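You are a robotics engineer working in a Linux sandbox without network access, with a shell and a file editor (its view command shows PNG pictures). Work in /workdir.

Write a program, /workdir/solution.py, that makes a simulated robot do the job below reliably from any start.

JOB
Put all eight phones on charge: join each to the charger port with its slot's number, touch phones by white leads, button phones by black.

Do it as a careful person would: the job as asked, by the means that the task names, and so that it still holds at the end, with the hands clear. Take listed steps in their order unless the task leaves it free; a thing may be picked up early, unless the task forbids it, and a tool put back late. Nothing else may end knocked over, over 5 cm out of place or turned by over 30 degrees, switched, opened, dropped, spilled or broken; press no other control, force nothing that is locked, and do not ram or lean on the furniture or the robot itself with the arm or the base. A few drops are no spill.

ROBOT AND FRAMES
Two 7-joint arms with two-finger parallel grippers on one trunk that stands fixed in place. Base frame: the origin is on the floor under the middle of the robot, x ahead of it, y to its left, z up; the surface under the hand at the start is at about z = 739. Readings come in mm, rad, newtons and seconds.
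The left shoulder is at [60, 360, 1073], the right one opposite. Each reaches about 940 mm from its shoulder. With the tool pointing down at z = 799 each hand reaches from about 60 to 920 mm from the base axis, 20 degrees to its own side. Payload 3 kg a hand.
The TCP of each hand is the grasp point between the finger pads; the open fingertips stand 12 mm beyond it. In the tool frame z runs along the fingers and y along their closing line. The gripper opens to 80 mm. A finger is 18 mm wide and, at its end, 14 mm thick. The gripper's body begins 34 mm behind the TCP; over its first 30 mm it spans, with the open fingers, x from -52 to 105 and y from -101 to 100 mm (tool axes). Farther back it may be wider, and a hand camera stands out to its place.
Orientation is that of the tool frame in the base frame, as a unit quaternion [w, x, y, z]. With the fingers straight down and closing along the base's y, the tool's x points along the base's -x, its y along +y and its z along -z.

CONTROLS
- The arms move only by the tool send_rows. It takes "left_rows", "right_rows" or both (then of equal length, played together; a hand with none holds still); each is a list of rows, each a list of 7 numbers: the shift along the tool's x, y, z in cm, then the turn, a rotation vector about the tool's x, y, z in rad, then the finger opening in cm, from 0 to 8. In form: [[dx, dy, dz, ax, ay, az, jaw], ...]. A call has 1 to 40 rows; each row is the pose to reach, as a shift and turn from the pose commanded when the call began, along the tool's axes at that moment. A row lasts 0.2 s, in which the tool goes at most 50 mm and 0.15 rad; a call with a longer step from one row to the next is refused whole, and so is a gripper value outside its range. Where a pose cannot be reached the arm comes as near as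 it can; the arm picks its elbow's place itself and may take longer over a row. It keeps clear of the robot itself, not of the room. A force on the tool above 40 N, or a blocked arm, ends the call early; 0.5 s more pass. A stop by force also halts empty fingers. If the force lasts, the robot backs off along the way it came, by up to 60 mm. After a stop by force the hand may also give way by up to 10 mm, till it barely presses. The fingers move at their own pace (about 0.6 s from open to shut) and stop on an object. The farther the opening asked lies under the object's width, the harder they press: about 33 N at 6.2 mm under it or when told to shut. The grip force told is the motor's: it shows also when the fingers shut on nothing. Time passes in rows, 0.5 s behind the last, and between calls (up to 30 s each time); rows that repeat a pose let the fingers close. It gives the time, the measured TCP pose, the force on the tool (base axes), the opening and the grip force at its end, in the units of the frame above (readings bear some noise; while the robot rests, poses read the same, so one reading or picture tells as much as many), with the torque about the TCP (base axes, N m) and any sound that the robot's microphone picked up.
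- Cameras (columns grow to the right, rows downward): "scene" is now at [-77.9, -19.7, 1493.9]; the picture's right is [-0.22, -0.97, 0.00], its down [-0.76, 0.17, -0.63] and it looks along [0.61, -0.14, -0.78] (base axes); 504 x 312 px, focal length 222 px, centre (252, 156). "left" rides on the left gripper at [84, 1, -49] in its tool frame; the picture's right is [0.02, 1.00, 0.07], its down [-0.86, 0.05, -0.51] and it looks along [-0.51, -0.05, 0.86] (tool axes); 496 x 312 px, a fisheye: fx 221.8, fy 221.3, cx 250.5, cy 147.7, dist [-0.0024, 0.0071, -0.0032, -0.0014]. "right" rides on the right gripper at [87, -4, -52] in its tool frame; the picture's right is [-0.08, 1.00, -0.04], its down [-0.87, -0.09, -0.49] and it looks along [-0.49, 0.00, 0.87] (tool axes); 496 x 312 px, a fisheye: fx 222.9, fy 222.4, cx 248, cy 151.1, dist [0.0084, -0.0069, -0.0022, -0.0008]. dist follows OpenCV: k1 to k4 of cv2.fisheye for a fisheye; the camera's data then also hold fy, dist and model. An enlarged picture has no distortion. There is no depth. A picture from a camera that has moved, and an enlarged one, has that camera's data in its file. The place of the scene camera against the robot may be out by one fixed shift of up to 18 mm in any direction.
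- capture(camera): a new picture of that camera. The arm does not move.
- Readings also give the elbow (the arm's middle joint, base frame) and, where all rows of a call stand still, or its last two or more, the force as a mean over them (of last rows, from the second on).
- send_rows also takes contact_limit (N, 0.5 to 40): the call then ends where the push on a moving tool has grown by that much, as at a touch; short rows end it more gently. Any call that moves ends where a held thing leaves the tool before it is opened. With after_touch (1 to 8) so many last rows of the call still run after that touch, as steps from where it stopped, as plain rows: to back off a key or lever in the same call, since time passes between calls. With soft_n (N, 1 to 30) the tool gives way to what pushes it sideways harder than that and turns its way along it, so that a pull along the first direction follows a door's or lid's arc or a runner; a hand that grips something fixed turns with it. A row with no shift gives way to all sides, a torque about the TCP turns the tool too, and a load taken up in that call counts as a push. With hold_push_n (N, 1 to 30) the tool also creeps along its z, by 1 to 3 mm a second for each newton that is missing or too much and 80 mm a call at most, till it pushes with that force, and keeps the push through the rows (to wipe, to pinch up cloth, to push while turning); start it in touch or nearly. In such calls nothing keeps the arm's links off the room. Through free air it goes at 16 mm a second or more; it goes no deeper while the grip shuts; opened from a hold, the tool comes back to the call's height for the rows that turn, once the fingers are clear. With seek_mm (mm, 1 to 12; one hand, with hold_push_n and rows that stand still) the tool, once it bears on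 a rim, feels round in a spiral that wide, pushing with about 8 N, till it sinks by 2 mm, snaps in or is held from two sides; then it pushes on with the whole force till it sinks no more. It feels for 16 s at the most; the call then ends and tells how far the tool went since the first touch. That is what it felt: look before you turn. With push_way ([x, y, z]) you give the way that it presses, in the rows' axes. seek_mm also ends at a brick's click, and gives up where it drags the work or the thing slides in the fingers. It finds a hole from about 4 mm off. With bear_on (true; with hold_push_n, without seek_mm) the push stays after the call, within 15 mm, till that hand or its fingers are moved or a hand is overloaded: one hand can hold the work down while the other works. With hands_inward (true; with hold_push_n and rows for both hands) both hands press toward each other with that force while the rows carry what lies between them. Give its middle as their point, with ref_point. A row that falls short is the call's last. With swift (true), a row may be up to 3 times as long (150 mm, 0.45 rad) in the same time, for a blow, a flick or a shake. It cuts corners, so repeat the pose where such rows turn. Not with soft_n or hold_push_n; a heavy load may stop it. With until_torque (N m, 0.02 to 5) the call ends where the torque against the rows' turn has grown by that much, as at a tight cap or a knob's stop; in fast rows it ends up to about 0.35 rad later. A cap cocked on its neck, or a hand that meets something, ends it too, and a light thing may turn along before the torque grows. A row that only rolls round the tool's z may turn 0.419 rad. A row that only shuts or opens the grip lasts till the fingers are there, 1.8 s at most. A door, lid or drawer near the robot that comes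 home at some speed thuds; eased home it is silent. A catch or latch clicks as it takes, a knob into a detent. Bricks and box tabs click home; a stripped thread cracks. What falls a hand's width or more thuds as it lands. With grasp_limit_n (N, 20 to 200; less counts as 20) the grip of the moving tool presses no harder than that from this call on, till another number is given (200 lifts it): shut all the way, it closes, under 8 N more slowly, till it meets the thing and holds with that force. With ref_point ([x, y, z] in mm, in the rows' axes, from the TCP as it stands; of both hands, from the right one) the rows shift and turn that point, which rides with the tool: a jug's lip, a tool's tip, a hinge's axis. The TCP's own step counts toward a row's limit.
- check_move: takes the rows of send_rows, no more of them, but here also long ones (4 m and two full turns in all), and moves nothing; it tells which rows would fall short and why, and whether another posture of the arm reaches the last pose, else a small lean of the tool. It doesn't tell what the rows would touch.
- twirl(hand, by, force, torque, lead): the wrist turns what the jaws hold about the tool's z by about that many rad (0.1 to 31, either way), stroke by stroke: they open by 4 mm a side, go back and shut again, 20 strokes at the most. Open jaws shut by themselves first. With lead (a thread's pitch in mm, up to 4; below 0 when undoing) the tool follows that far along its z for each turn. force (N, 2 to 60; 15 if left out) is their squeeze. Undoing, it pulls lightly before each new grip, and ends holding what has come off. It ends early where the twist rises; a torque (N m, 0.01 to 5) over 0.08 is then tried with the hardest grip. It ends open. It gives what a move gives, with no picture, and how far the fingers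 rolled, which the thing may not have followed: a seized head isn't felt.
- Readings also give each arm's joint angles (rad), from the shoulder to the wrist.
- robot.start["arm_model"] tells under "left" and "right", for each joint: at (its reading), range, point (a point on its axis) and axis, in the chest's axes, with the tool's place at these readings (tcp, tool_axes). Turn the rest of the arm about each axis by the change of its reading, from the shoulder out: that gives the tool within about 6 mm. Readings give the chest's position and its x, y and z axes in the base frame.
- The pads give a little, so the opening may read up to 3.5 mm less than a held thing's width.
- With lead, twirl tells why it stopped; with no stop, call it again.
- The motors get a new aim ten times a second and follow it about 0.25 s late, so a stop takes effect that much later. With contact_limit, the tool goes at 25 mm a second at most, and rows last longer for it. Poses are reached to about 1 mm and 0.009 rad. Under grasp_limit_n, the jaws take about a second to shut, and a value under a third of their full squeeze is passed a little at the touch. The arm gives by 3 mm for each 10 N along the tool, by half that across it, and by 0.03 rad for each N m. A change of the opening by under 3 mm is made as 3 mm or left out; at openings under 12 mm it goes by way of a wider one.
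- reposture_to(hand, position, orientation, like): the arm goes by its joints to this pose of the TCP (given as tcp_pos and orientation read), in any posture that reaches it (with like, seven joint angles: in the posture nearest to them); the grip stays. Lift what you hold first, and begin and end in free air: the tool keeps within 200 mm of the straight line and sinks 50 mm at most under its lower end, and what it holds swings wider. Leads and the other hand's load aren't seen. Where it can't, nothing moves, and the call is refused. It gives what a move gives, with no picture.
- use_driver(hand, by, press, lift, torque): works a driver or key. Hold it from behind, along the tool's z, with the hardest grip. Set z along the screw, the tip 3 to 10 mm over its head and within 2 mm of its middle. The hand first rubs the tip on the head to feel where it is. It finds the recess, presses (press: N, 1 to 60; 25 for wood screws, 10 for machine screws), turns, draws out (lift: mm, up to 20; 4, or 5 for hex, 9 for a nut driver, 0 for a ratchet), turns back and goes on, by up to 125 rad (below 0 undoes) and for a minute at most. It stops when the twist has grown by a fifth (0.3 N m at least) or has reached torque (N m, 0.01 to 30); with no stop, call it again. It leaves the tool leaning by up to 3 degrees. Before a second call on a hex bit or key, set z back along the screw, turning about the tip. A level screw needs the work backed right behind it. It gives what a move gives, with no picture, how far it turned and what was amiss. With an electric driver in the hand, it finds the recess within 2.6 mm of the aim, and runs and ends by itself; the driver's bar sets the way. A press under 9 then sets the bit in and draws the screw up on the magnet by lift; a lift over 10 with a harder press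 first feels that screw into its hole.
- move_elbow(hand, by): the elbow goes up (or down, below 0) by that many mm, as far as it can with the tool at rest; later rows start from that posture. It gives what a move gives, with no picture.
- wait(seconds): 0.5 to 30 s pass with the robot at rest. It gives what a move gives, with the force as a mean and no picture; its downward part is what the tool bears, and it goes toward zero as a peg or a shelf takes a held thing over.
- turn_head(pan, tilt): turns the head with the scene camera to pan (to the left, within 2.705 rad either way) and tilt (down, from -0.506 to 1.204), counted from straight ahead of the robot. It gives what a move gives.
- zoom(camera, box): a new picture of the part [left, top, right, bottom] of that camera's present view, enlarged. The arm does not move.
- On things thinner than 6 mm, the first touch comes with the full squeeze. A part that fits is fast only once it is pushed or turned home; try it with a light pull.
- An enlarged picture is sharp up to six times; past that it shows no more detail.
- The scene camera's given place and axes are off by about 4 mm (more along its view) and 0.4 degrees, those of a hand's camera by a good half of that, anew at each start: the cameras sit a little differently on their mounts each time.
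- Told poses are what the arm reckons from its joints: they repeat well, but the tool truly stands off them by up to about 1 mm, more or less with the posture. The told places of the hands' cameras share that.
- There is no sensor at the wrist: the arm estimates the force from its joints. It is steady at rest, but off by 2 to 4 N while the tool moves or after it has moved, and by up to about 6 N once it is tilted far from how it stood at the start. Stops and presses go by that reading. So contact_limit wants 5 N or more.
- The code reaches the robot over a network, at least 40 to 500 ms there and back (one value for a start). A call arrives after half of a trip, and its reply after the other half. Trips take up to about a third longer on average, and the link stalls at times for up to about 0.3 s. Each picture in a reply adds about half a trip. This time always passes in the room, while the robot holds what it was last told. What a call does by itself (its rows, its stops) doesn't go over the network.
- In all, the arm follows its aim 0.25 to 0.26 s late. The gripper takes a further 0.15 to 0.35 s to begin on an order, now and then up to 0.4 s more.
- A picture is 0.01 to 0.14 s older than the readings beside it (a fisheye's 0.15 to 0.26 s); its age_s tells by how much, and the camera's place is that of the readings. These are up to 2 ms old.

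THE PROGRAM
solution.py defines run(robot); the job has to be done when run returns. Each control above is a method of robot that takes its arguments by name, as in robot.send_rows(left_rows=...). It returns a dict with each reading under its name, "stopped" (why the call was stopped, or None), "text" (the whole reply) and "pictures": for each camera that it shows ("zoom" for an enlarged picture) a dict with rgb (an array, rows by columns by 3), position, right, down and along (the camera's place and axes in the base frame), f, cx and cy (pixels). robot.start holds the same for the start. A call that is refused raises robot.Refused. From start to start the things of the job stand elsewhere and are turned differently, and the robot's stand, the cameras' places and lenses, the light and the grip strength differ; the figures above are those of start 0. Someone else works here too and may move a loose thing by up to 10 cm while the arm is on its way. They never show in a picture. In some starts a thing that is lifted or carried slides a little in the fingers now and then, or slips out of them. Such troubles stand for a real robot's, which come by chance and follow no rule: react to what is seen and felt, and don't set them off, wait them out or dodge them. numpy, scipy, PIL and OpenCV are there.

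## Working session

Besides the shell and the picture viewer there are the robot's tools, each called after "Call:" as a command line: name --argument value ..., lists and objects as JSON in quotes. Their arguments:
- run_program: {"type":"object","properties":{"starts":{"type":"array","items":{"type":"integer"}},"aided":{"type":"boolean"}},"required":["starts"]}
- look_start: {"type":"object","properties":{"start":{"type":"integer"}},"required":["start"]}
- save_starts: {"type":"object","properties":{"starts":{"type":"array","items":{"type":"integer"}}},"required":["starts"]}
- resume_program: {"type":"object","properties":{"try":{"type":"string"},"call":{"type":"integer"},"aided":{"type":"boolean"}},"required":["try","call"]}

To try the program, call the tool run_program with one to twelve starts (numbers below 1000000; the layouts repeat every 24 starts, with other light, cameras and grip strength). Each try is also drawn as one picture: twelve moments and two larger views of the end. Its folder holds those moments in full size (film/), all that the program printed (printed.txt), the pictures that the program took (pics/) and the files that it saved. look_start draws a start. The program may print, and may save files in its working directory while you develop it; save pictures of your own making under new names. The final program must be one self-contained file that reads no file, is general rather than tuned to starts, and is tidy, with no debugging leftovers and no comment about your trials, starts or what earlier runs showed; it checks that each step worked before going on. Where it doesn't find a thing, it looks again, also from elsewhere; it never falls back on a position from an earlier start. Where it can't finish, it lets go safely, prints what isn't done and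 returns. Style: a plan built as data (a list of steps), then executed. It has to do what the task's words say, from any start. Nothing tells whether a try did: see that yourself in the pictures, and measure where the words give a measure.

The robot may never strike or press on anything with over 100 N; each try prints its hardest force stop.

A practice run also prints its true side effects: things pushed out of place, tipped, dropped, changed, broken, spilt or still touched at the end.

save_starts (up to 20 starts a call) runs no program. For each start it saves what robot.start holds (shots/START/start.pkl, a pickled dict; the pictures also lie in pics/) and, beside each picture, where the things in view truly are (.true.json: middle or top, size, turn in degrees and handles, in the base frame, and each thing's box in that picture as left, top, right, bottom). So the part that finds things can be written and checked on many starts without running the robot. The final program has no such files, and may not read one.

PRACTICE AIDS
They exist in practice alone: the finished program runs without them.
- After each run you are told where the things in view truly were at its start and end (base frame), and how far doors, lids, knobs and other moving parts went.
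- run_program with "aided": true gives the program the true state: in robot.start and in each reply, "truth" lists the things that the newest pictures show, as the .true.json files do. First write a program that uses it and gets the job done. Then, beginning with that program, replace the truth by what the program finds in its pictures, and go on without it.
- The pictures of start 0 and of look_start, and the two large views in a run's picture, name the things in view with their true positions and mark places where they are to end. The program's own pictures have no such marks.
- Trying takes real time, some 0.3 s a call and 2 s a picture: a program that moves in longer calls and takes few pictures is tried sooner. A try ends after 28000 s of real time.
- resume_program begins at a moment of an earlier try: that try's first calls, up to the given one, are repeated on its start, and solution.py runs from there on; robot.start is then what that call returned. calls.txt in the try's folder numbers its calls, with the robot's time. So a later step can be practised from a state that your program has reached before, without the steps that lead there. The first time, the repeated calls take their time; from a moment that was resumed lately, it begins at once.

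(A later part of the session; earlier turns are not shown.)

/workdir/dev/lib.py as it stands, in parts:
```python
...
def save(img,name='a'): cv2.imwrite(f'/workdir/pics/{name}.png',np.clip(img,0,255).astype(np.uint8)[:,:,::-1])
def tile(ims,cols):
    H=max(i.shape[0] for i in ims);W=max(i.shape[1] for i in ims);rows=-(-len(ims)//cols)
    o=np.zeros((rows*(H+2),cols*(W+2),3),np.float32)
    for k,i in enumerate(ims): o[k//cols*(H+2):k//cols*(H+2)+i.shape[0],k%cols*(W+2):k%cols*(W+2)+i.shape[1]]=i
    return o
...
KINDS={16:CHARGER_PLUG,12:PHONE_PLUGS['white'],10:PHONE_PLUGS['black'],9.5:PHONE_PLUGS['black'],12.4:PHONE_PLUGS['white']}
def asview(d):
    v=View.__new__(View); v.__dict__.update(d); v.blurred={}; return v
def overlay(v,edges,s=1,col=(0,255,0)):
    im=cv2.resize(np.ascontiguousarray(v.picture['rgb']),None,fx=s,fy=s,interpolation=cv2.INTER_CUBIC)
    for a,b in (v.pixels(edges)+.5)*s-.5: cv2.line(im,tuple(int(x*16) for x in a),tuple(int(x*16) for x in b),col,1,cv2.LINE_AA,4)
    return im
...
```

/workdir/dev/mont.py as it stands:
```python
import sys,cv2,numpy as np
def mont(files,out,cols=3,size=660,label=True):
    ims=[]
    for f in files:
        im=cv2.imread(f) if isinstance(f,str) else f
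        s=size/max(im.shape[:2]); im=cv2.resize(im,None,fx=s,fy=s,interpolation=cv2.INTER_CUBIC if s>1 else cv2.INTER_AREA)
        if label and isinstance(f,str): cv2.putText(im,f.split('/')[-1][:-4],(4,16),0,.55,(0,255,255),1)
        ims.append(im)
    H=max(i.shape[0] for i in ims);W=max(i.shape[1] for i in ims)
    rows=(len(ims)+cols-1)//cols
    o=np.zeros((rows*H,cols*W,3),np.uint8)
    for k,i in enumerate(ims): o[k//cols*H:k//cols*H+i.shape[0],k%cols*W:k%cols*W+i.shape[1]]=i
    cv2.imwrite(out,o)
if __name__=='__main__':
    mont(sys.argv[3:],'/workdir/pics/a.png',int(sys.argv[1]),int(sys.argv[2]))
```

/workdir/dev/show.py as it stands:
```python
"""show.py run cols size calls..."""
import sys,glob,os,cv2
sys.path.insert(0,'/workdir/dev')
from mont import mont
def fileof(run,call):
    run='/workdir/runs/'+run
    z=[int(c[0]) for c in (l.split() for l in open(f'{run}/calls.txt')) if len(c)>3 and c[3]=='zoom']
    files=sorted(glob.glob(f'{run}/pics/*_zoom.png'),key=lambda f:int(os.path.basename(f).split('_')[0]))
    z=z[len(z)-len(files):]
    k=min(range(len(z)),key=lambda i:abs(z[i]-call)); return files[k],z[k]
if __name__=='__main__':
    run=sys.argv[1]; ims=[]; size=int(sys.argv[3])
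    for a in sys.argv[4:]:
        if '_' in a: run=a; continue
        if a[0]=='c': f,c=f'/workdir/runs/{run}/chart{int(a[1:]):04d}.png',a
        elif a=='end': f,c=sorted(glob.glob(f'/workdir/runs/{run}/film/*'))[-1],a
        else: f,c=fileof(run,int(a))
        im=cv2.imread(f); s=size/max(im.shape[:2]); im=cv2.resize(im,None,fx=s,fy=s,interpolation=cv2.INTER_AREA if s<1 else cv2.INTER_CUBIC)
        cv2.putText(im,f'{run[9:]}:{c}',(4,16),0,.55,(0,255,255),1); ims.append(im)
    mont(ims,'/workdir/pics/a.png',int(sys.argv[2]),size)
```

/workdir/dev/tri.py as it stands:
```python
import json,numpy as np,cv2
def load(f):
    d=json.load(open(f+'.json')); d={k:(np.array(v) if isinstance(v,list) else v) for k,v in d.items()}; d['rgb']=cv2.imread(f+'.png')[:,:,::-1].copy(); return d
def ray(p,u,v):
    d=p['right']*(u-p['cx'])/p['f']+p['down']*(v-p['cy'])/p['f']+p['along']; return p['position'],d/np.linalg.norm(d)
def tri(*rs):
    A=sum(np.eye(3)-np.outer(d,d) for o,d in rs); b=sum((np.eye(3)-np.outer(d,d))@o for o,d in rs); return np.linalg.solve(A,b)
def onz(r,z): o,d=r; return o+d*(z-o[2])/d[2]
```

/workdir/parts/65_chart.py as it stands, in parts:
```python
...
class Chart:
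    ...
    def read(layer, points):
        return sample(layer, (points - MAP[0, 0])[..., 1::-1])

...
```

View /workdir/pics/a.png

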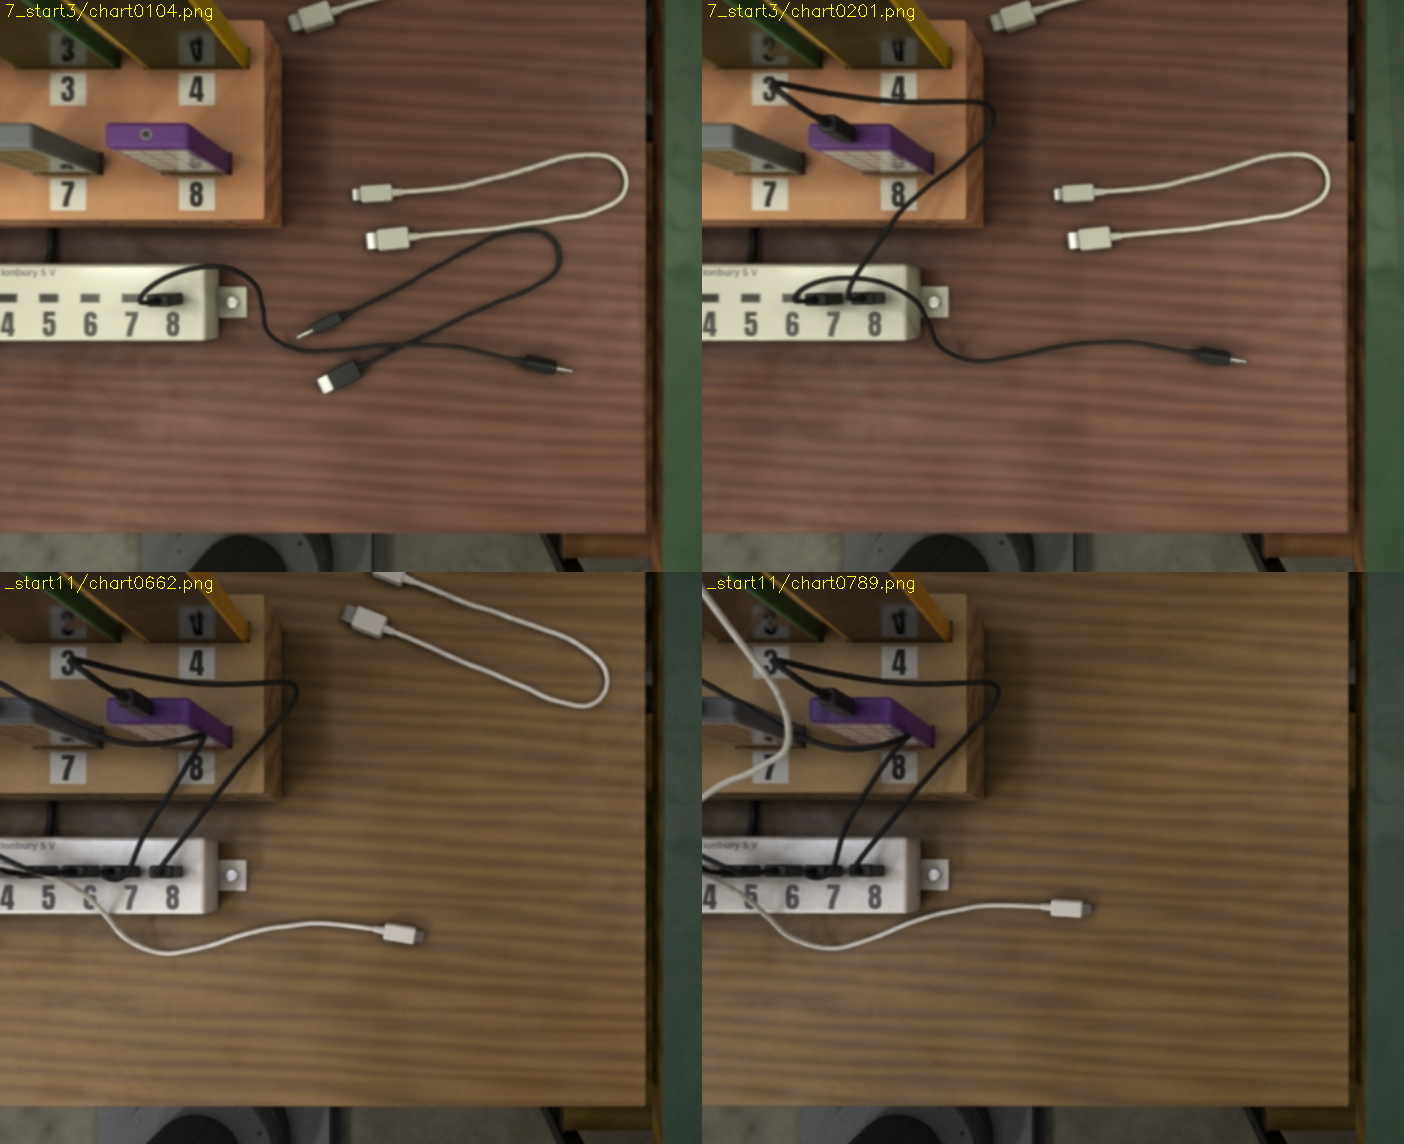

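View /workdir/runs/017_start11/film/11_1469s.png

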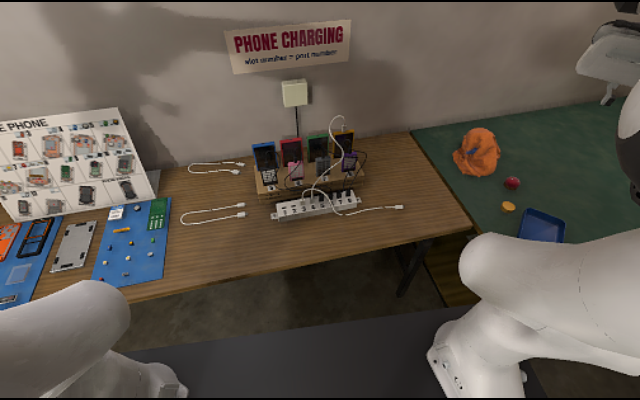

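```bash
cd /workdir && awk -F'[][ ]+' '$2>=70 && $2<=160' runs/017_start1/log.txt | grep -vE "options|ready_spots|plugs |partners" | cut -c1-150 | tail -42; echo; awk -F'[][ ]+' '$2>=66 && $2<=116' runs/017_start11/log.txt | grep -vE "options|ready_spots|plugs |partners" | cut -c1-150
```

```text
[108 212s] fit 108 16 0.56 [ 0.57 -0.03 -2.64] [-0.    5.9   0.88]
[108 212s] fit 108 16 0.47 [1.12 0.06 0.  ] [ 0.   -0.    0.75]
[108 212s] mouth right 105 [ 3.23 -1.76 -3.02] 0.50 [ 1.76  1.   -1.28  2.91  2.42  0.84 -1.61]
[112 219s]   probe (0, 0) -0.78 [-0.96  2.46 20.5 ]
[114 220s] fit 114 16 0.56 [-0.49  0.1  -1.17] [0.   0.43 0.16]
[114 220s] fit 114 16 0.53 [-0.33  0.05 -0.  ] [ 0.   -0.    1.15]
[114 220s]   no snap, sunk -1.32
[117 224s]   probe (1.5, 0) -1.12 [-0.05  2.51 23.6 ]
[119 225s] fit 119 16 0.56 [-0.12  0.17  0.18] [-0.    0.02  1.1 ]
[119 225s] fit 119 16 0.56 [-0.13  0.16 -0.  ] [-0.   -0.    1.11]
[119 225s]   no snap, sunk -1.45
[122 229s]   probe (-1.5, 0) -1.25 [ 0.05  2.5  24.  ]
[124 231s] fit 124 16 0.57 [ 0.01 -0.32 -1.4 ] [-0.    2.39  0.46]
[124 231s] fit 124 16 0.53 [ 0.17 -0.38  0.  ] [-0.   -0.    1.15]
[124 231s]   no snap, sunk -1.28
[127 235s]   probe (3, 0) -1.18 [ 0.38  1.38 23.8 ]
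[129 236s] fit 129 16 0.56 [-0.61  0.04 -2.57] [ 0.   11.46  0.62]
[129 236s] fit 129 16 0.54 [ 0.18  0.02 -0.  ] [ 0.   -0.    1.12]
[129 236s]   no snap, sunk -1.20
[132 241s]   probe (-3, 0) -0.40 [-0.02  1.4  20.5 ]
[134 242s] fit 134 16 0.55 [-1.08  0.14 -2.22] [ 0.   11.46  0.54]
[134 242s] fit 134 16 0.53 [-0.41  0.24  0.  ] [ 0.   -0.    0.44]
[134 242s]   no snap, sunk -0.91
[137 246s]   probe (0, 1.3) -1.41 [ 0.37  2.98 24.2 ]
[139 247s] fit 139 16 0.58 [-0.04 -0.38 -0.89] [0.   1.18 0.45]
[139 247s] fit 139 16 0.55 [-0.02 -0.34 -0.  ] [ 0.   -0.    0.59]
[139 247s]   no snap, sunk -1.63
[142 251s]   probe (0, -1.3) -1.33 [ 0.95  4.25 24.3 ]
[144 252s] fit 144 16 0.53 [-0.51  0.16 -2.55] [-0.   11.46  0.65]
[144 252s] fit 144 16 0.53 [ 0.2   0.17 -0.  ] [0.   0.   1.02]
[144 252s]   no snap, sunk -1.33
[147 257s]   probe (4.5, 0) -0.93 [ 0.5   3.38 23.7 ]
[149 258s] fit 149 16 0.57 [-0.88  0.17 -2.11] [-0.   11.02  0.6 ]
[149 258s] fit 149 16 0.50 [-0.09  0.12 -0.  ] [-0.   -0.    1.15]
[149 258s]   no snap, sunk -1.22
[152 262s]   probe (-4.5, 0) 0.68 [-1.18  3.88 17.4 ]
[154 264s] fit 154 16 0.57 [-0.91 -0.3  -1.87] [-0.   11.46  0.64]
[154 264s] fit 154 16 0.48 [-0.25 -0.18 -0.  ] [0.   0.   0.45]
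[154 264s]   no snap, sunk 0.33
[155 265s] BACK OUT 37 True
[158 276s] SETBACK the plug does not go in
[158 276s] STEP connect 8 -1

[66 124s] takeable? 16 [ -98.46 -108.16    4.5 ] 66.00 litter 0
[71 135s] fit 71 16 0.54 [-1.28 -1.8   0.  ] [-0.    0.    4.31]
[73 140s] touch -0.37 [1.66 0.53 1.4 ]
[75 142s] closed 16 15.40 34.6
[76 142s] fit 76 16 0.61 [ 0.52 -0.13 -0.79] [ 0.    5.   -1.15]
[76 142s] fit 76 16 0.53 [ 0.7  -0.09  0.  ] [ 0.    0.   -1.14]
[81 150s] fit 81 16 0.61 [ 2.   -0.07  0.08] [-0.   -0.78 -1.11]
[81 150s] fit 81 16 0.61 [ 1.99 -0.06  0.  ] [ 0.    0.   -1.15]
[81 150s] mouth right 78 [ 2.36  1.06 -0.64] 0.46 [ 1.67  0.77 -0.95  2.41  2.33  0.25 -1.42]
[85 157s]   probe (0, 0) 0.54 [ 1.22  2.09 17.2 ]
[87 158s] fit 87 16 0.59 [-1.11 -0.46 -1.62] [ 0.    3.85 -1.15]
[87 158s] fit 87 16 0.55 [-0.88 -0.48  0.  ] [ 0.    0.   -1.15]
[87 158s]   no snap, sunk -0.34
[90 162s]   probe (1.5, 0) -0.74 [ 1.69  3.75 20.3 ]
[92 163s] fit 92 16 0.59 [ 0.52  0.25 -0.11] [ 0.    1.23 -0.58]
[92 163s] fit 92 16 0.59 [0.53 0.26 0.  ] [-0.    0.   -0.42]
[92 163s]   no snap, sunk -0.32
[95 168s]   probe (-1.5, 0) 2.48 [ 1.48  2.66 12.4 ]
[96 169s]   push [-0.3  -0.56  5.02] 54.94 [ 1.84  3.23 15.6 ] 15.40
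[97 170s]   push [ 0.02 -0.4   6.62] 54.04 [ 2.1  3.8 19.7] 15.40
[98 171s]   push [-0.08 -0.39  8.72] 53.64 [ 1.81  3.93 26.  ] 15.40
[99 172s]   push [ 0.04 -0.2   8.42] 50.84 [ 2.73  5.05 26.1 ] 15.40
[100 173s]   push [ 0.04 -0.2  10.62] 50.54 [ 2.21  4.9  31.8 ] 15.40
[102 175s] fit 102 16 0.46 [-1.61  0.33 -2.11] [-0.    8.7   0.01]
[102 175s] fit 102 16 0.44 [-1.11  0.2  -0.  ] [-0.   -0.   -0.36]
[102 175s]   no snap, sunk 6.68
[102 175s] PRESS HOME [   2.72 -103.94   55.68]
[106 182s]   push [ 0.13 -0.13  0.28] 70.44 [1.23 2.19 0.7 ] 6.60
[107 184s]   push [ 0.23 -0.14  2.68] 70.34 [1.34 2.27 6.3 ] 6.60
[108 185s]   push [ 0.61 -0.38  4.38] 69.54 [ 2.05  2.3  11.4 ] 6.60
[114 193s] left it [ 0.12  1.19 -1.1 ]
```

```bash
cd /workdir && python - <<'E'
import glob,re
for f in sorted(glob.glob('runs/01[67]_start*/log.txt')):
    cur=None
    for l in open(f):
        if ' mouth ' in l:
            if cur: print(cur)
            m=re.search(r'mouth (\w+) (\d+) (\[.*?\]) ([\d.]+)',l); cur=f[5:-8].replace('start','')+' '+m[1][0]+' '+m[2]+' '+re.sub(' +',' ',m[3])+' '+m[4]+' |'
        elif 'probe' in l and cur:
            m=re.search(r'probe \((.*?)\) (\S+)',l); cur+=f' {m[1].replace(", 0","").replace(" ","")}:{float(m[2]):.1f}'
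        elif 'SEATED' in l: cur+=' OK'+l.split()[3]
        elif 'PRESS' in l: cur+=' PRESS'
    if cur: print(cur)
E
cat > /tmp/t.py <<'E'
exec(open('/workdir/dev/lib.py').read())
ims=[]
for r,c in [('1',105),('11',78),('3',77),('10',78)]:
    f=sorted(glob.glob(f'runs/017_start{r}/mouth*.pkl'),key=lambda f:abs(int(f.split('mouth')[1][:-4])-c))[0]
    *vs,m,w=pickle.load(open(f,'rb'))
    for v in vs:
        v=asview(v); im=overlay(v,m+KINDS[w].rim); ims.append(cv2.resize(im,(380,380)))
save(tile(ims,4))
E
python /tmp/t.py
```

```text
016_1 r 76 [ 0.01 -0.74 0.03] 0.61 | OK16
016_1 r 126 [-0.17 -0.02 0.27] 0.59 | OK9.50
016_3 l 81 [ 0.47 -0.76 0.09] 0.65 | OK16
016_3 r 116 [-1.17 0.08 0.79] 0.60 | OK9.50
016_3 l 173 [-0.53 -0.84 0.02] 0.71 | OK16
016_3 r 208 [-0.3 0.49 1.11] 0.67 | OK9.50
016_3 r 269 [1.68 0.87 0. ] 0.62 | OK16
016_3 l 325 [-1.77 -0.22 0.81] 0.59 | OK9.50
016_3 r 384 [ 1.14 -0.06 0.05] 0.74 | OK16
016_3 l 420 [-0.36 -0.29 0.34] 0.77 | OK9.50
016_9 l 82 [-0.35 0.13 -0.07] 0.74 | OK16
017_0 l 99 [-0.85 -0.49 0.29] 0.52 | 0:3.7 OK16
017_0 r 158 [-2.28 0.52 0.66] 0.66 | 0:0.8 1.5:0.7 -1.5:0.3 3:1.1 -3:6.5 PRESS
017_0 r 260 [-1.59 -0.2 0.33] 0.69 | 0:5.5 OK9.50
017_1 r 105 [ 3.23 -1.76 -3.02] 0.50 | 0:-0.8 1.5:-1.1 -1.5:-1.2 3:-1.2 -3:-0.4 0,1.3:-1.4 0,-1.3:-1.3 4.5:-0.9 -4.5:0.7
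017_10 l 80 [ 2.09 -0.19 -1.38] 0.54 | 0:0.0 1.5:-0.1 -1.5:0.4 3:0.2 -3:0.3 0,1.3:-0.1 0,-1.3:0.2 4.5:-0.4 -4.5:2.0
017_10 r 180 [-2.83 0.19 1.64] 0.42 | 0:4.0 PRESS
017_11 r 78 [ 2.36 1.06 -0.64] 0.46 | 0:0.5 1.5:-0.7 -1.5:2.5 PRESS
017_11 r 131 [0.81 0.97 0.56] 0.65 | 0:4.3 OK9.50
017_11 l 209 [ 0.75 -0.14 -0.95] 0.50 | 0:0.7 1.5:-0.1 -1.5:1.5 3:-0.4 -3:2.5 0,1.3:2.7 OK16
017_11 r 283 [0.24 0.59 1.23] 0.56 | 0:5.2 OK9.50
017_11 r 342 [0.64 1.02 0.25] 0.52 | 0:3.2 PRESS
017_11 l 445 [ 0.58 0.35 -0.6 ] 0.38 | 0:6.5 OK9.50
017_11 r 505 [ 2.34 1.02 -1.27] 0.40 | 0:3.3 PRESS
017_11 l 568 [ 0.51 -0.39 0.4 ] 0.74 | 0:4.9 OK9.50
017_11 l 627 [-0.39 0.19 0.05] 0.49 | 0:2.9 PRESS
017_11 r 674 [ 1.1 0.22 -0.41] 0.44 | 0:0.9 1.5:1.0 -1.5:2.5 OK12
017_11 r 758 [ 0.47 0.01 -0.04] 0.53 | 0:2.5 1.5:2.7 OK16
017_2 l 80 [-0.37 -0.88 -0.09] 0.53 | 0:3.3 OK16
017_2 r 278 [-0.26 0.74 -1.66] 0.61 | 0:1.2 1.5:1.2 -1.5:2.9 3:1.0 -3:3.5 0,1.3:1.3 0,-1.3:1.9 4.5:1.6 -4.5:3.4
017_2 r 385 [-0.56 0.94 -1.11] 0.70 | 0:2.9 1.5:2.4 -1.5:2.8 3:3.1 PRESS
017_3 l 79 [-0.84 -0.57 -0.22] 0.55 | 0:1.5 OK16
017_3 r 116 [-0.56 0.14 0.95] 0.65 | 0:4.3 OK9.50
017_3 l 174 [-0.86 -0.56 -0.17] 0.52 | 0:2.9 OK16
017_4 r 77 [ 3.5 0.28 -2.25] 0.54 | 0:1.8 OK16
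017_4 r 131 [-1.91 0.13 1.32] 0.59 | 0:5.5 OK9.50
017_5 r 83 [ 0.84 -0.16 -0.89] 0.54 | 0:-0.1 1.5:0.6 -1.5:3.9 OK16
017_8 l 117 [-1.5 0.33 1.13] 0.49 | 0:3.5 OK16
017_8 r 224 [-2.12 -1.3 1. ] 0.63 | 0:0.8 1.5:4.6 OK9.50
017_8 l 287 [-0.41 -0.08 -0.21] 0.57 | 0:0.6 1.5:0.7 -1.5:2.8 3:0.4 -3:2.7 0,1.3:1.0 0,-1.3:1.1 4.5:0.6 -4.5:2.8
017_9 l 80 [ 1.15 -0.01 -0.83] 0.42 | 0:2.6 OK16
017_9 r 116 [1.12 0.04 1.51] 0.64 | 0:4.0 OK9.50
017_9 l 173 [ 0.35 -0.16 0.09] 0.54 | 0:0.1 1.5:0.5 -1.5:3.6 OK16
```

View /workdir/pics/a.png

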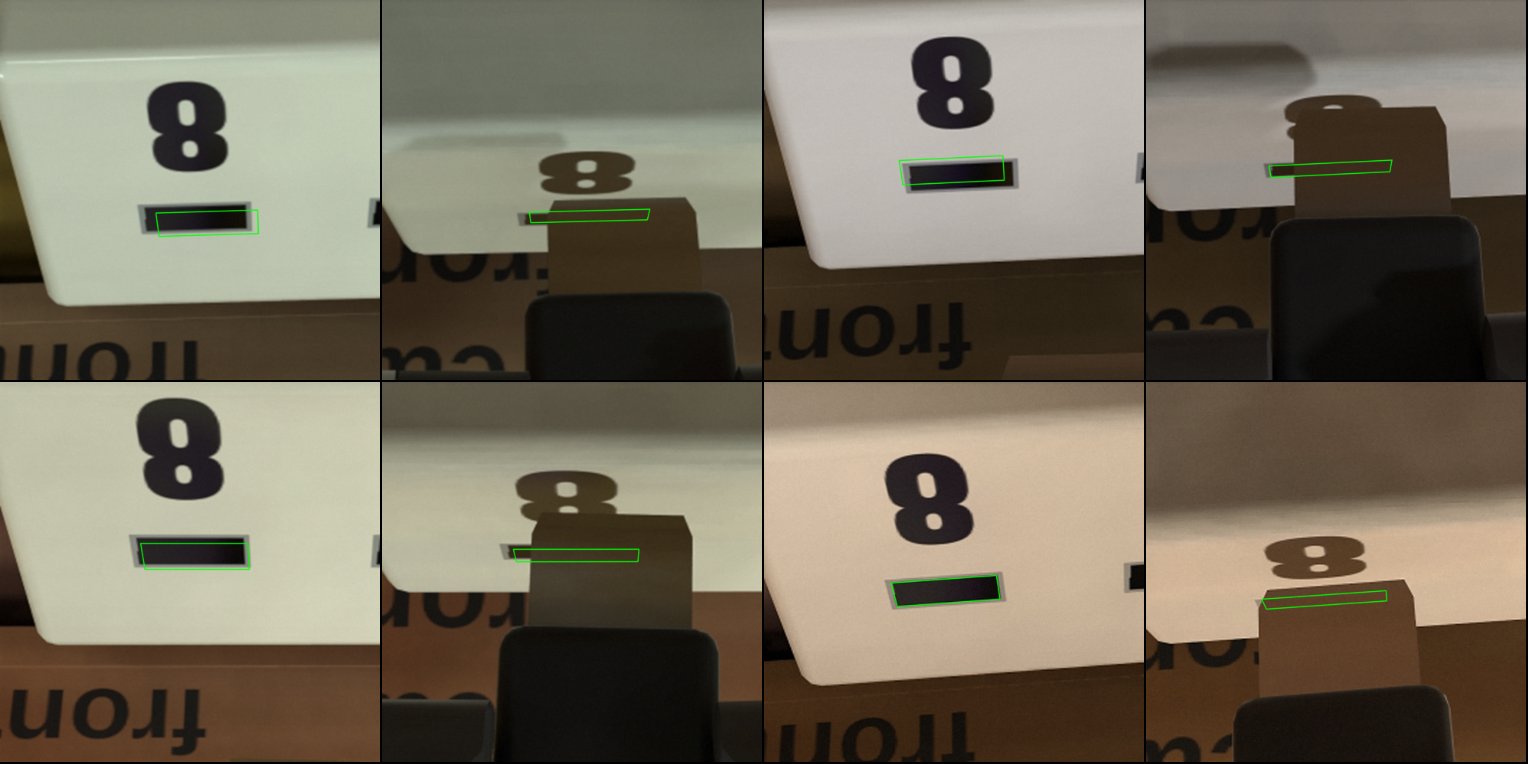

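```bash
cd /workdir && p(){ awk -F'[][ ]+' -v a=$2 -v b=$3 '$2>=a && $2<=b' runs/$1/log.txt | grep -vE "options|ready_spots|plugs |partners" | tr -s ' ' | cut -c1-110; echo; }; p 017_start11 336 363; p 017_start10 174 206; p 017_start0 184 211; grep -l seek_mm runs/*/solution.py | head
```

```text
[337 602s] touch 0.03 [0.87 2.62 0.4 ]
[339 604s] closed 16 15.40 35.3
[340 604s] fit 340 16 0.53 [ 0.79 -0.08 -2.47] [0. 0.27 0.55]
[340 604s] fit 340 16 0.55 [ 0.59 -0.02 0. ] [-0. -0. 1.08]
[345 613s] fit 345 16 0.61 [ 1.28 0.4 -1.08] [-0. 2. 0.82]
[345 613s] fit 345 16 0.58 [ 1.45 0.34 -0. ] [0. 0. 0.67]
[345 613s] mouth right 342 [0.64 1.02 0.25] 0.52 [-1.31 -0.89 2.17 2.36 2.12 0.25 -1.02]
[349 620s] probe (0, 0) 3.22 [ 1.31 2.98 10.5 ]
[350 621s] push [-0.66 0.42 4.88] 55.04 [ 1.37 3.58 13.5 ] 15.40
[351 622s] push [-0.37 0.29 6.48] 54.14 [ 1.34 4.19 18.4 ] 15.40
[352 623s] push [-0.39 0.09 8.48] 53.64 [ 1.3 4.79 23.1 ] 15.40
[353 624s] push [-0.21 -0.03 9.28] 51.94 [ 2.56 4.36 25.5 ] 15.40
[354 626s] push [-0.41 -0.01 11.18] 51.34 [ 1.53 5.07 31.9 ] 15.40
[356 627s] fit 356 16 0.45 [-1.27 -0.49 -2.6 ] [-0. 7.3 -0.19]
[356 627s] fit 356 16 0.41 [-0.78 -0.55 -0. ] [-0. 0. -0.35]
[356 627s] no snap, sunk 6.74
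[356 627s] PRESS HOME [ 0.68 -44.11 56.51]
[360 634s] push [0.25 0.36 0.55] 71.54 [1.84 1.32 3.4 ] 6.60
[361 635s] push [ 0.11 -0.03 2.95] 71.44 [ 1.66 1.44 10. ] 6.60
[362 636s] push [ 0.1 -0.13 3.85] 69.84 [ 2.02 2. 13.5 ] 6.60

[175 333s] touch -0.26 [0.93 1.38 0.5 ]
[177 336s] closed 16 15.20 41.9
[178 336s] fit 178 16 0.59 [ 0.66 0.3 -2.53] [ 0. 8.28 -0.39]
[178 336s] fit 178 16 0.48 [1.05 0.16 0. ] [ 0. 0. -1.15]
[183 344s] fit 183 16 0.59 [ 0.43 0.2 -1.16] [ 0. 3.8 -0.81]
[183 344s] fit 183 16 0.52 [0.7 0.11 0. ] [-0. 0. -1.08]
[183 344s] mouth right 180 [-2.83 0.19 1.64] 0.42 [-1.01 -1.07 2.05 2.58 2.19 0.43 -0.8 ]
[187 352s] probe (0, 0) 4.05 [4.86 2.7 3.1 ]
[188 354s] push [0.41 0.6 3.65] 54.75 [ 4.67 3.3 10.1 ] 15.20
[189 355s] push [0.31 0.61 6.15] 54.75 [ 4.78 4. 15.2 ] 15.20
[190 356s] push [0.21 0.61 8.45] 54.55 [ 5.1 4.9 23. ] 15.20
[191 358s] push [ 0.11 0.61 10.95] 54.55 [ 5.02 5.8 28.4 ] 15.20
[193 359s] fit 193 16 0.60 [-0.32 0.09 -1.52] [-0. 11.46 -1.14]
[193 359s] fit 193 16 0.49 [ 0.22 -0.07 0. ] [ 0. 0. -1.15]
[193 359s] no snap, sunk 5.17
[193 359s] PRESS HOME [ -3.49 -105.4 59.47]
[197 367s] push [-0.41 0.2 2.11] 76.05 [-1.17 1.52 7.7 ] 6.40
[198 369s] push [-1.02 0.01 4.01] 75.45 [-1.18 0.82 12. ] 6.60
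[199 370s] push [-0.62 0.1 6.41] 75.35 [-0.09 0.5 19.3 ] 6.60
[200 371s] push [-0.92 -0.09 8.81] 75.25 [-0.57 1.21 24.4 ] 6.60
[201 372s] push [-1.23 -0.38 11.21] 75.15 [-0.95 2.22 32.8 ] 6.60
[202 374s] push [-1.63 -0.58 13.51] 74.95 [-1.84 3.04 38.5 ] 6.60
[203 375s] BACK OUT 35 False
[206 385s] SETBACK the plug does not snap home
[206 385s] STEP connect 8 -1

[184 320s] probe (-3, 0) 6.45 [0.29 1.94 1.5 ]
[185 321s] push [ 1.02 0.69 -0.75] 149.56 [0.05 1.41 1.9 ] 8.80
[186 323s] push [ 1.24 0.51 -0.95] 146.86 [-0.06 1.5 1.2 ] 8.80
[187 324s] push [ 1.24 0.51 -0.45] 144.86 [-0.04 1.3 1.4 ] 8.80
[188 325s] push [0.93 0.58 1.85] 144.66 [-0.29 1.78 7.7 ] 8.80
[189 326s] push [0.73 0.56 4.25] 144.56 [-1.11 2.8 16.7 ] 8.80
[190 328s] push [-0.16 0.46 6.65] 144.46 [-1.61 3.75 22.3 ] 8.80
[191 329s] push [-0.25 0.35 9.05] 144.36 [-1.55 4.16 31.6 ] 8.80
[193 330s] fit 193 9.50 0.56 [ 0.21 -0.52 1.68] [ 0. -3.58 0.71]
[193 330s] fit 193 9.50 0.50 [ 0.02 -0.56 0. ] [ 0. -0. 0.88]
[193 330s] no snap, sunk 14.07
[193 330s] PRESS HOME [ 88.4 -131.49 151.71]
[197 338s] push [ 0.91 0.23 -0.93] 165.26 [0.39 1.05 1.2 ] 9.50
[198 339s] push [ 1.11 0.25 -0.43] 163.26 [0.63 0.67 1.4 ] 9.50
[199 340s] push [ 0.9 0.33 -0.93] 160.26 [1.03 0.71 1.7 ] 9.50
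[200 342s] push [ 1. 0.34 -0.33] 158.36 [0.93 0.7 1.5 ] 9.50
[201 343s] push [0.89 0.43 1.47] 157.66 [0.38 1.15 8.4 ] 9.50
[202 344s] push [ 1.15 -0.15 -0.13] 153.56 [-1.74 2.13 6.3 ] 9.50
[203 345s] push [ 0.34 -0.13 2.17] 153.36 [-0.24 1.28 11.3 ] 9.50
[204 346s] push [-0.16 -0.09 4.47] 153.16 [-0.57 1.55 16.8 ] 9.50
[205 348s] push [-0.24 -0.29 6.67] 152.86 [-1.29 2.68 23. ] 9.50
[206 349s] push [ 0.65 -0.2 2.37] 146.06 [0.97 0.31 8.2 ] 9.50
[207 350s] push [ 0.55 -0.21 4.47] 145.66 [ 0.77 1.29 16.6 ] 9.50
[208 352s] BACK OUT 53 False
[211 361s] SETBACK the plug does not snap home
[211 361s] STEP connect 8 -1
```

```bash
cd /workdir && python dev/show.py 017_start11 4 380 340 345 356 367 017_start10 178 183 193 017_start0 193
```

```text
(no output)
```

View /workdir/pics/a.png

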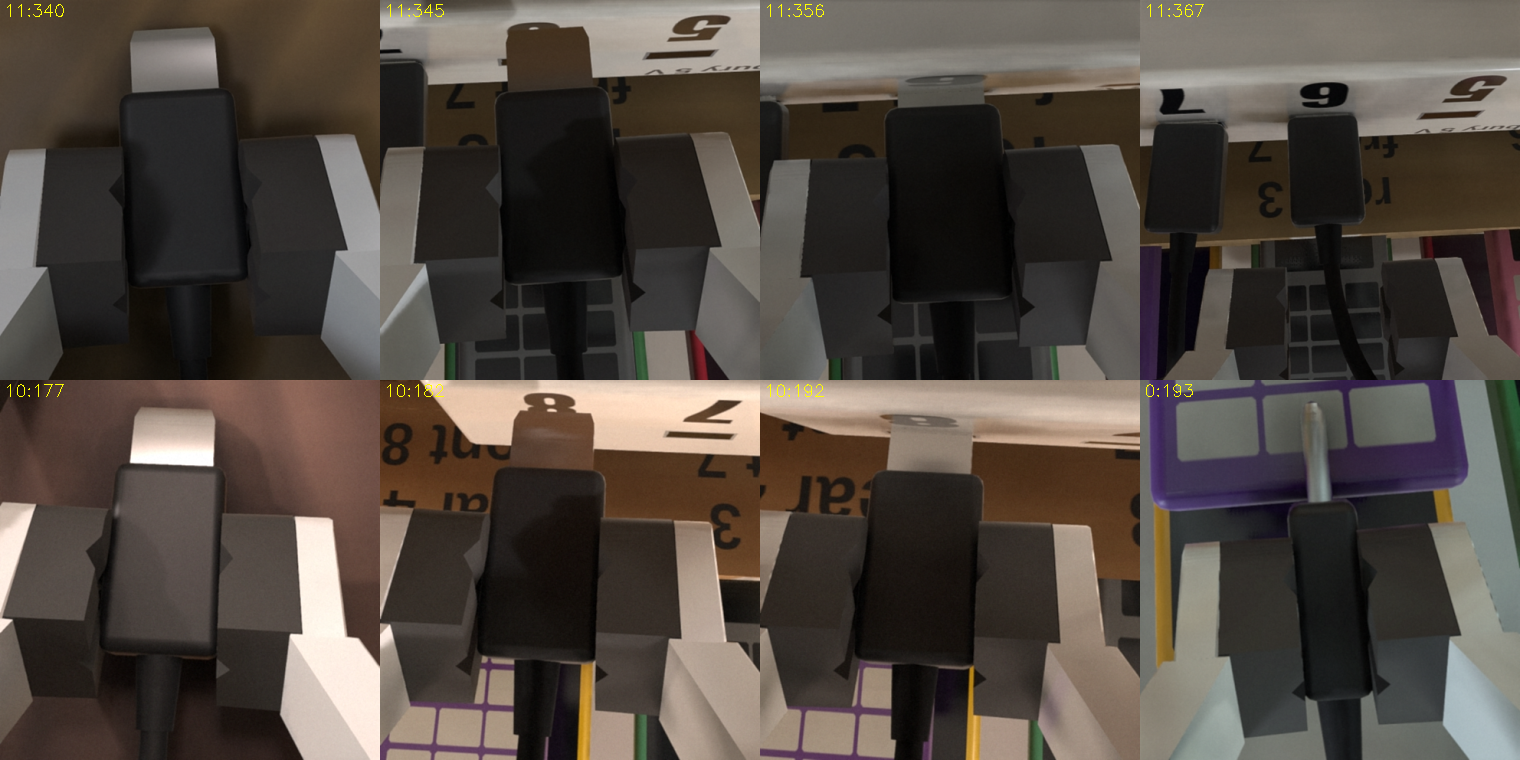

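```bash
cd /workdir && grep -hE "CANNOT|REFUSED|  from|SHORT" runs/017_start*/log.txt /dev/null -H | sed 's/runs.017_start//; s/.log.txt//' | tr -s ' ' | awk '{k=substr($0,index($0,"]")); k=substr(k,1,75); if(!(k in s)){s[k]=1; print}}' | cut -c1-260 | head -50
```

```text
0:[244 419s] CANNOT follow from [-1.06 -0.62 1.79 2.67 2. 1.24 0.66]
0:[247 428s] CANNOT follow from [ 2.06 0.59 -1.34 2.67 1.99 1.22 0.65]
0:[326 624s] CANNOT follow from [ 1.83 0.14 -2.29 2.88 0.88 1.16 0.26]
0:[327 625s] CANNOT follow from [ 1.72 0.15 -2.17 2.88 0.9 1.18 0.25]
0:[328 627s] CANNOT follow from [ 1.8 0.14 -2.26 2.88 0.89 1.16 0.26]
0:[345 662s] CANNOT follow from [-1.29 -0.13 0.83 2.88 0.88 1.15 0.27]
1:[45 79s] CANNOT follow from [ 1.83 1.48 -1.6 2.91 1.51 1.49 -2.75]
1:[48 90s] REFUSED reposture_to it found no way there; nothing moved
1:[48 90s] from right [ 1.05 -1.43 -0.79 2.69 -0.72 1.58 -0.97] to [ 0.96 -1.66 -1.57 2.91 -1.59 1.66 -0.93] [-103.77 -124.05 122. ]
1:[49 94s] CANNOT follow from [ 0.67 -0.51 -1.11 2.98 -0.89 0.59 -1.25]
1:[54 106s] CANNOT follow from [ 1.82 1.48 -1.6 2.91 1.52 1.49 -2.75]
1:[57 115s] from right [ 1.04 -0.66 -1.07 2.09 -0.08 2.27 -1.85] to [ 0.96 -1.66 -1.57 2.91 -1.59 1.66 -0.93] [-103.77 -124.05 122. ]
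1:[58 119s] CANNOT follow from [ 0.68 -0.51 -1.12 2.98 -0.9 0.6 -1.24]
1:[61 127s] CANNOT follow from [ 1.83 1.48 -1.6 2.91 1.52 1.49 -2.75]
1:[64 140s] from right [ 0.94 -1.01 -1.54 2.33 -0.52 1.25 -0.66] to [ 0.96 -1.66 -1.57 2.91 -1.59 1.66 -0.93] [-103.77 -124.05 122. ]
1:[65 144s] CANNOT follow from [ 0.73 -0.56 -1.19 2.97 -0.98 0.64 -1.19]
10:[138 258s] from left [ 1.4 0.95 -0.3 1.3 -0.4 1.52 -0.74] to [ 1.4 0.8 -0.28 1.35 -0.44 1.65 -0.69] [ -89.45 -109.78 191.58]
11:[270 466s] CANNOT follow from [ 1.36 0.95 -1.18 2.34 0.08 0.72 -1.28]
11:[663 1129s] CANNOT follow from [-0.4 0.45 0.74 2.28 -1.11 1.35 -0.39]
3:[105 202s] CANNOT follow from [-1.56 -0.97 1.87 2.62 0.27 0.71 -1.32]
4:[157 260s] CANNOT right hand would fall short: row 12, 13, 14, 15 (row 12: joint 7 at its end (1 is at the shoulder); short by 13.0 mm and 3.089 rad; another posture of the arm reaches the last pose)
6:[68 150s] from left [ 0.73 -0.04 0.16 1.79 -0.21 2.04 -0.48] to [ 1.41 0.98 -0.17 1.17 -0.49 1.62 -0.74] [-116.5 -155.79 114.61]
6:[69 156s] SHORT clock: 155.7
6:[70 156s] from left [ 0.67 0.84 0.8 1.43 -0.91 1.91 -0.36] to [ 1.16 0.99 0.23 1.14 -0.77 1.73 -0.62] [-116.5 -155.79 114.61]
6:[71 158s] SHORT clock: 158.2
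6:[72 158s] from left [ 0.51 1.18 1.25 1.35 -1.3 2.18 -0.27] to [ 0.75 1.32 1.13 1.1 -1.5 2.11 -0.47] [-116.5 -155.79 114.61]
6:[73 160s] SHORT clock: 159.7
6:[74 160s] from left [ 0.51 1.18 1.25 1.35 -1.3 2.18 -0.27] to [ 1.04 0.88 0.41 1.19 -0.84 1.91 -0.54] [-116.51 -132.48 193.53]
6:[75 161s] SHORT clock: 161.2
6:[76 161s] from left [ 0.51 1.18 1.25 1.35 -1.3 2.18 -0.27] to [ 1.16 0.99 0.23 1.14 -0.77 1.73 -0.62] [-116.5 -155.79 114.61]
6:[77 163s] SHORT clock: 162.7
6:[79 164s] SHORT clock: 164.3
6:[80 164s] from left [ 0.51 1.18 1.25 1.35 -1.3 2.18 -0.27] to [ 0.74 1.02 0.87 1.27 -1.1 2.03 -0.4 ] [-117.35 -112.4 164.98]
6:[81 166s] SHORT clock: 165.8
6:[83 167s] SHORT clock: 167.3
6:[85 169s] SHORT clock: 168.9
8:[72 133s] CANNOT follow from [-1.42 1.35 1.58 2.77 -1.48 1.37 -2.02]
8:[73 134s] CANNOT follow from [-1.42 1.3 1.59 2.77 -1.46 1.33 -2.03]
8:[74 135s] CANNOT follow from [-1.42 1.34 1.58 2.77 -1.47 1.36 -2.03]
8:[75 135s] from right [-1.42 1.34 1.58 2.77 -1.47 1.36 -2.03] to [-1.45 1.55 1.74 2.86 -1.56 1.16 -1.77] [-97.08 -93.94 223.17]
8:[167 253s] from right [-1.2 -0.41 1.27 2. 0.2 1.28 -1.58] to [-2.06 1.05 1.63 2.85 -1.35 1.1 -1.8 ] [ -86.41 -355.66 122. ]
8:[168 260s] CANNOT follow from [-0.7 -0.26 0.7 2.96 0.42 0.41 -2.96]
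8:[170 263s] from right [-1.89 0.63 1.71 2.02 -0.03 2.21 -2.12] to [-2.04 1.42 1.59 2.84 -1.51 1.43 -1.76] [ -86.41 -355.66 122. ]
8:[171 267s] CANNOT follow from [-2.2 0.52 1.84 2.9 -0.96 0.62 -2.03]
8:[174 276s] from right [ 1.33 -0.89 -0.89 2.49 -0.95 1.92 -1.81] to [ 1.09 -1.08 -1.51 2.85 -1.36 1.12 -1.8 ] [ -86.41 -355.66 122. ]
8:[353 536s] from left [ 1.4 0.83 -0.21 1.47 -0.62 1.36 -0.81] to [ 1.4 0.7 -0.21 1.52 -0.6 1.44 -0.8 ] [ -76.27 -138.84 175.42]
9:[105 203s] CANNOT follow from [-1.65 -1. 1.88 2.56 0.25 0.63 -1.41]
9:[210 397s] CANNOT follow from [-1.54 -0.95 1.87 2.6 0.17 0.59 -1.36]
```

```bash
cd /workdir && python - <<'E'
import cv2,numpy as np,glob
ims=[]
for r,c in [('7',45),('6',130),('0',292),('8',370),('10',219),('1',185)]:
    fs=sorted(glob.glob(f'/workdir/runs/017_start{r}/chart*.png'),key=lambda f:abs(int(f[-8:-4])-c))
    im=cv2.imread(fs[0]); im=im[100:540,480:1000] if im[:,700:].mean()>im[:,:340].mean() else im[100:540,40:560]
    im=np.ascontiguousarray(im); cv2.putText(im,fs[0][-22:],(4,16),0,.55,(0,255,255),1); ims.append(im)
cv2.imwrite('/workdir/pics/a.png',np.vstack([np.hstack(ims[:3]),np.hstack(ims[3:])]))
E
```

```text
(no output)
```

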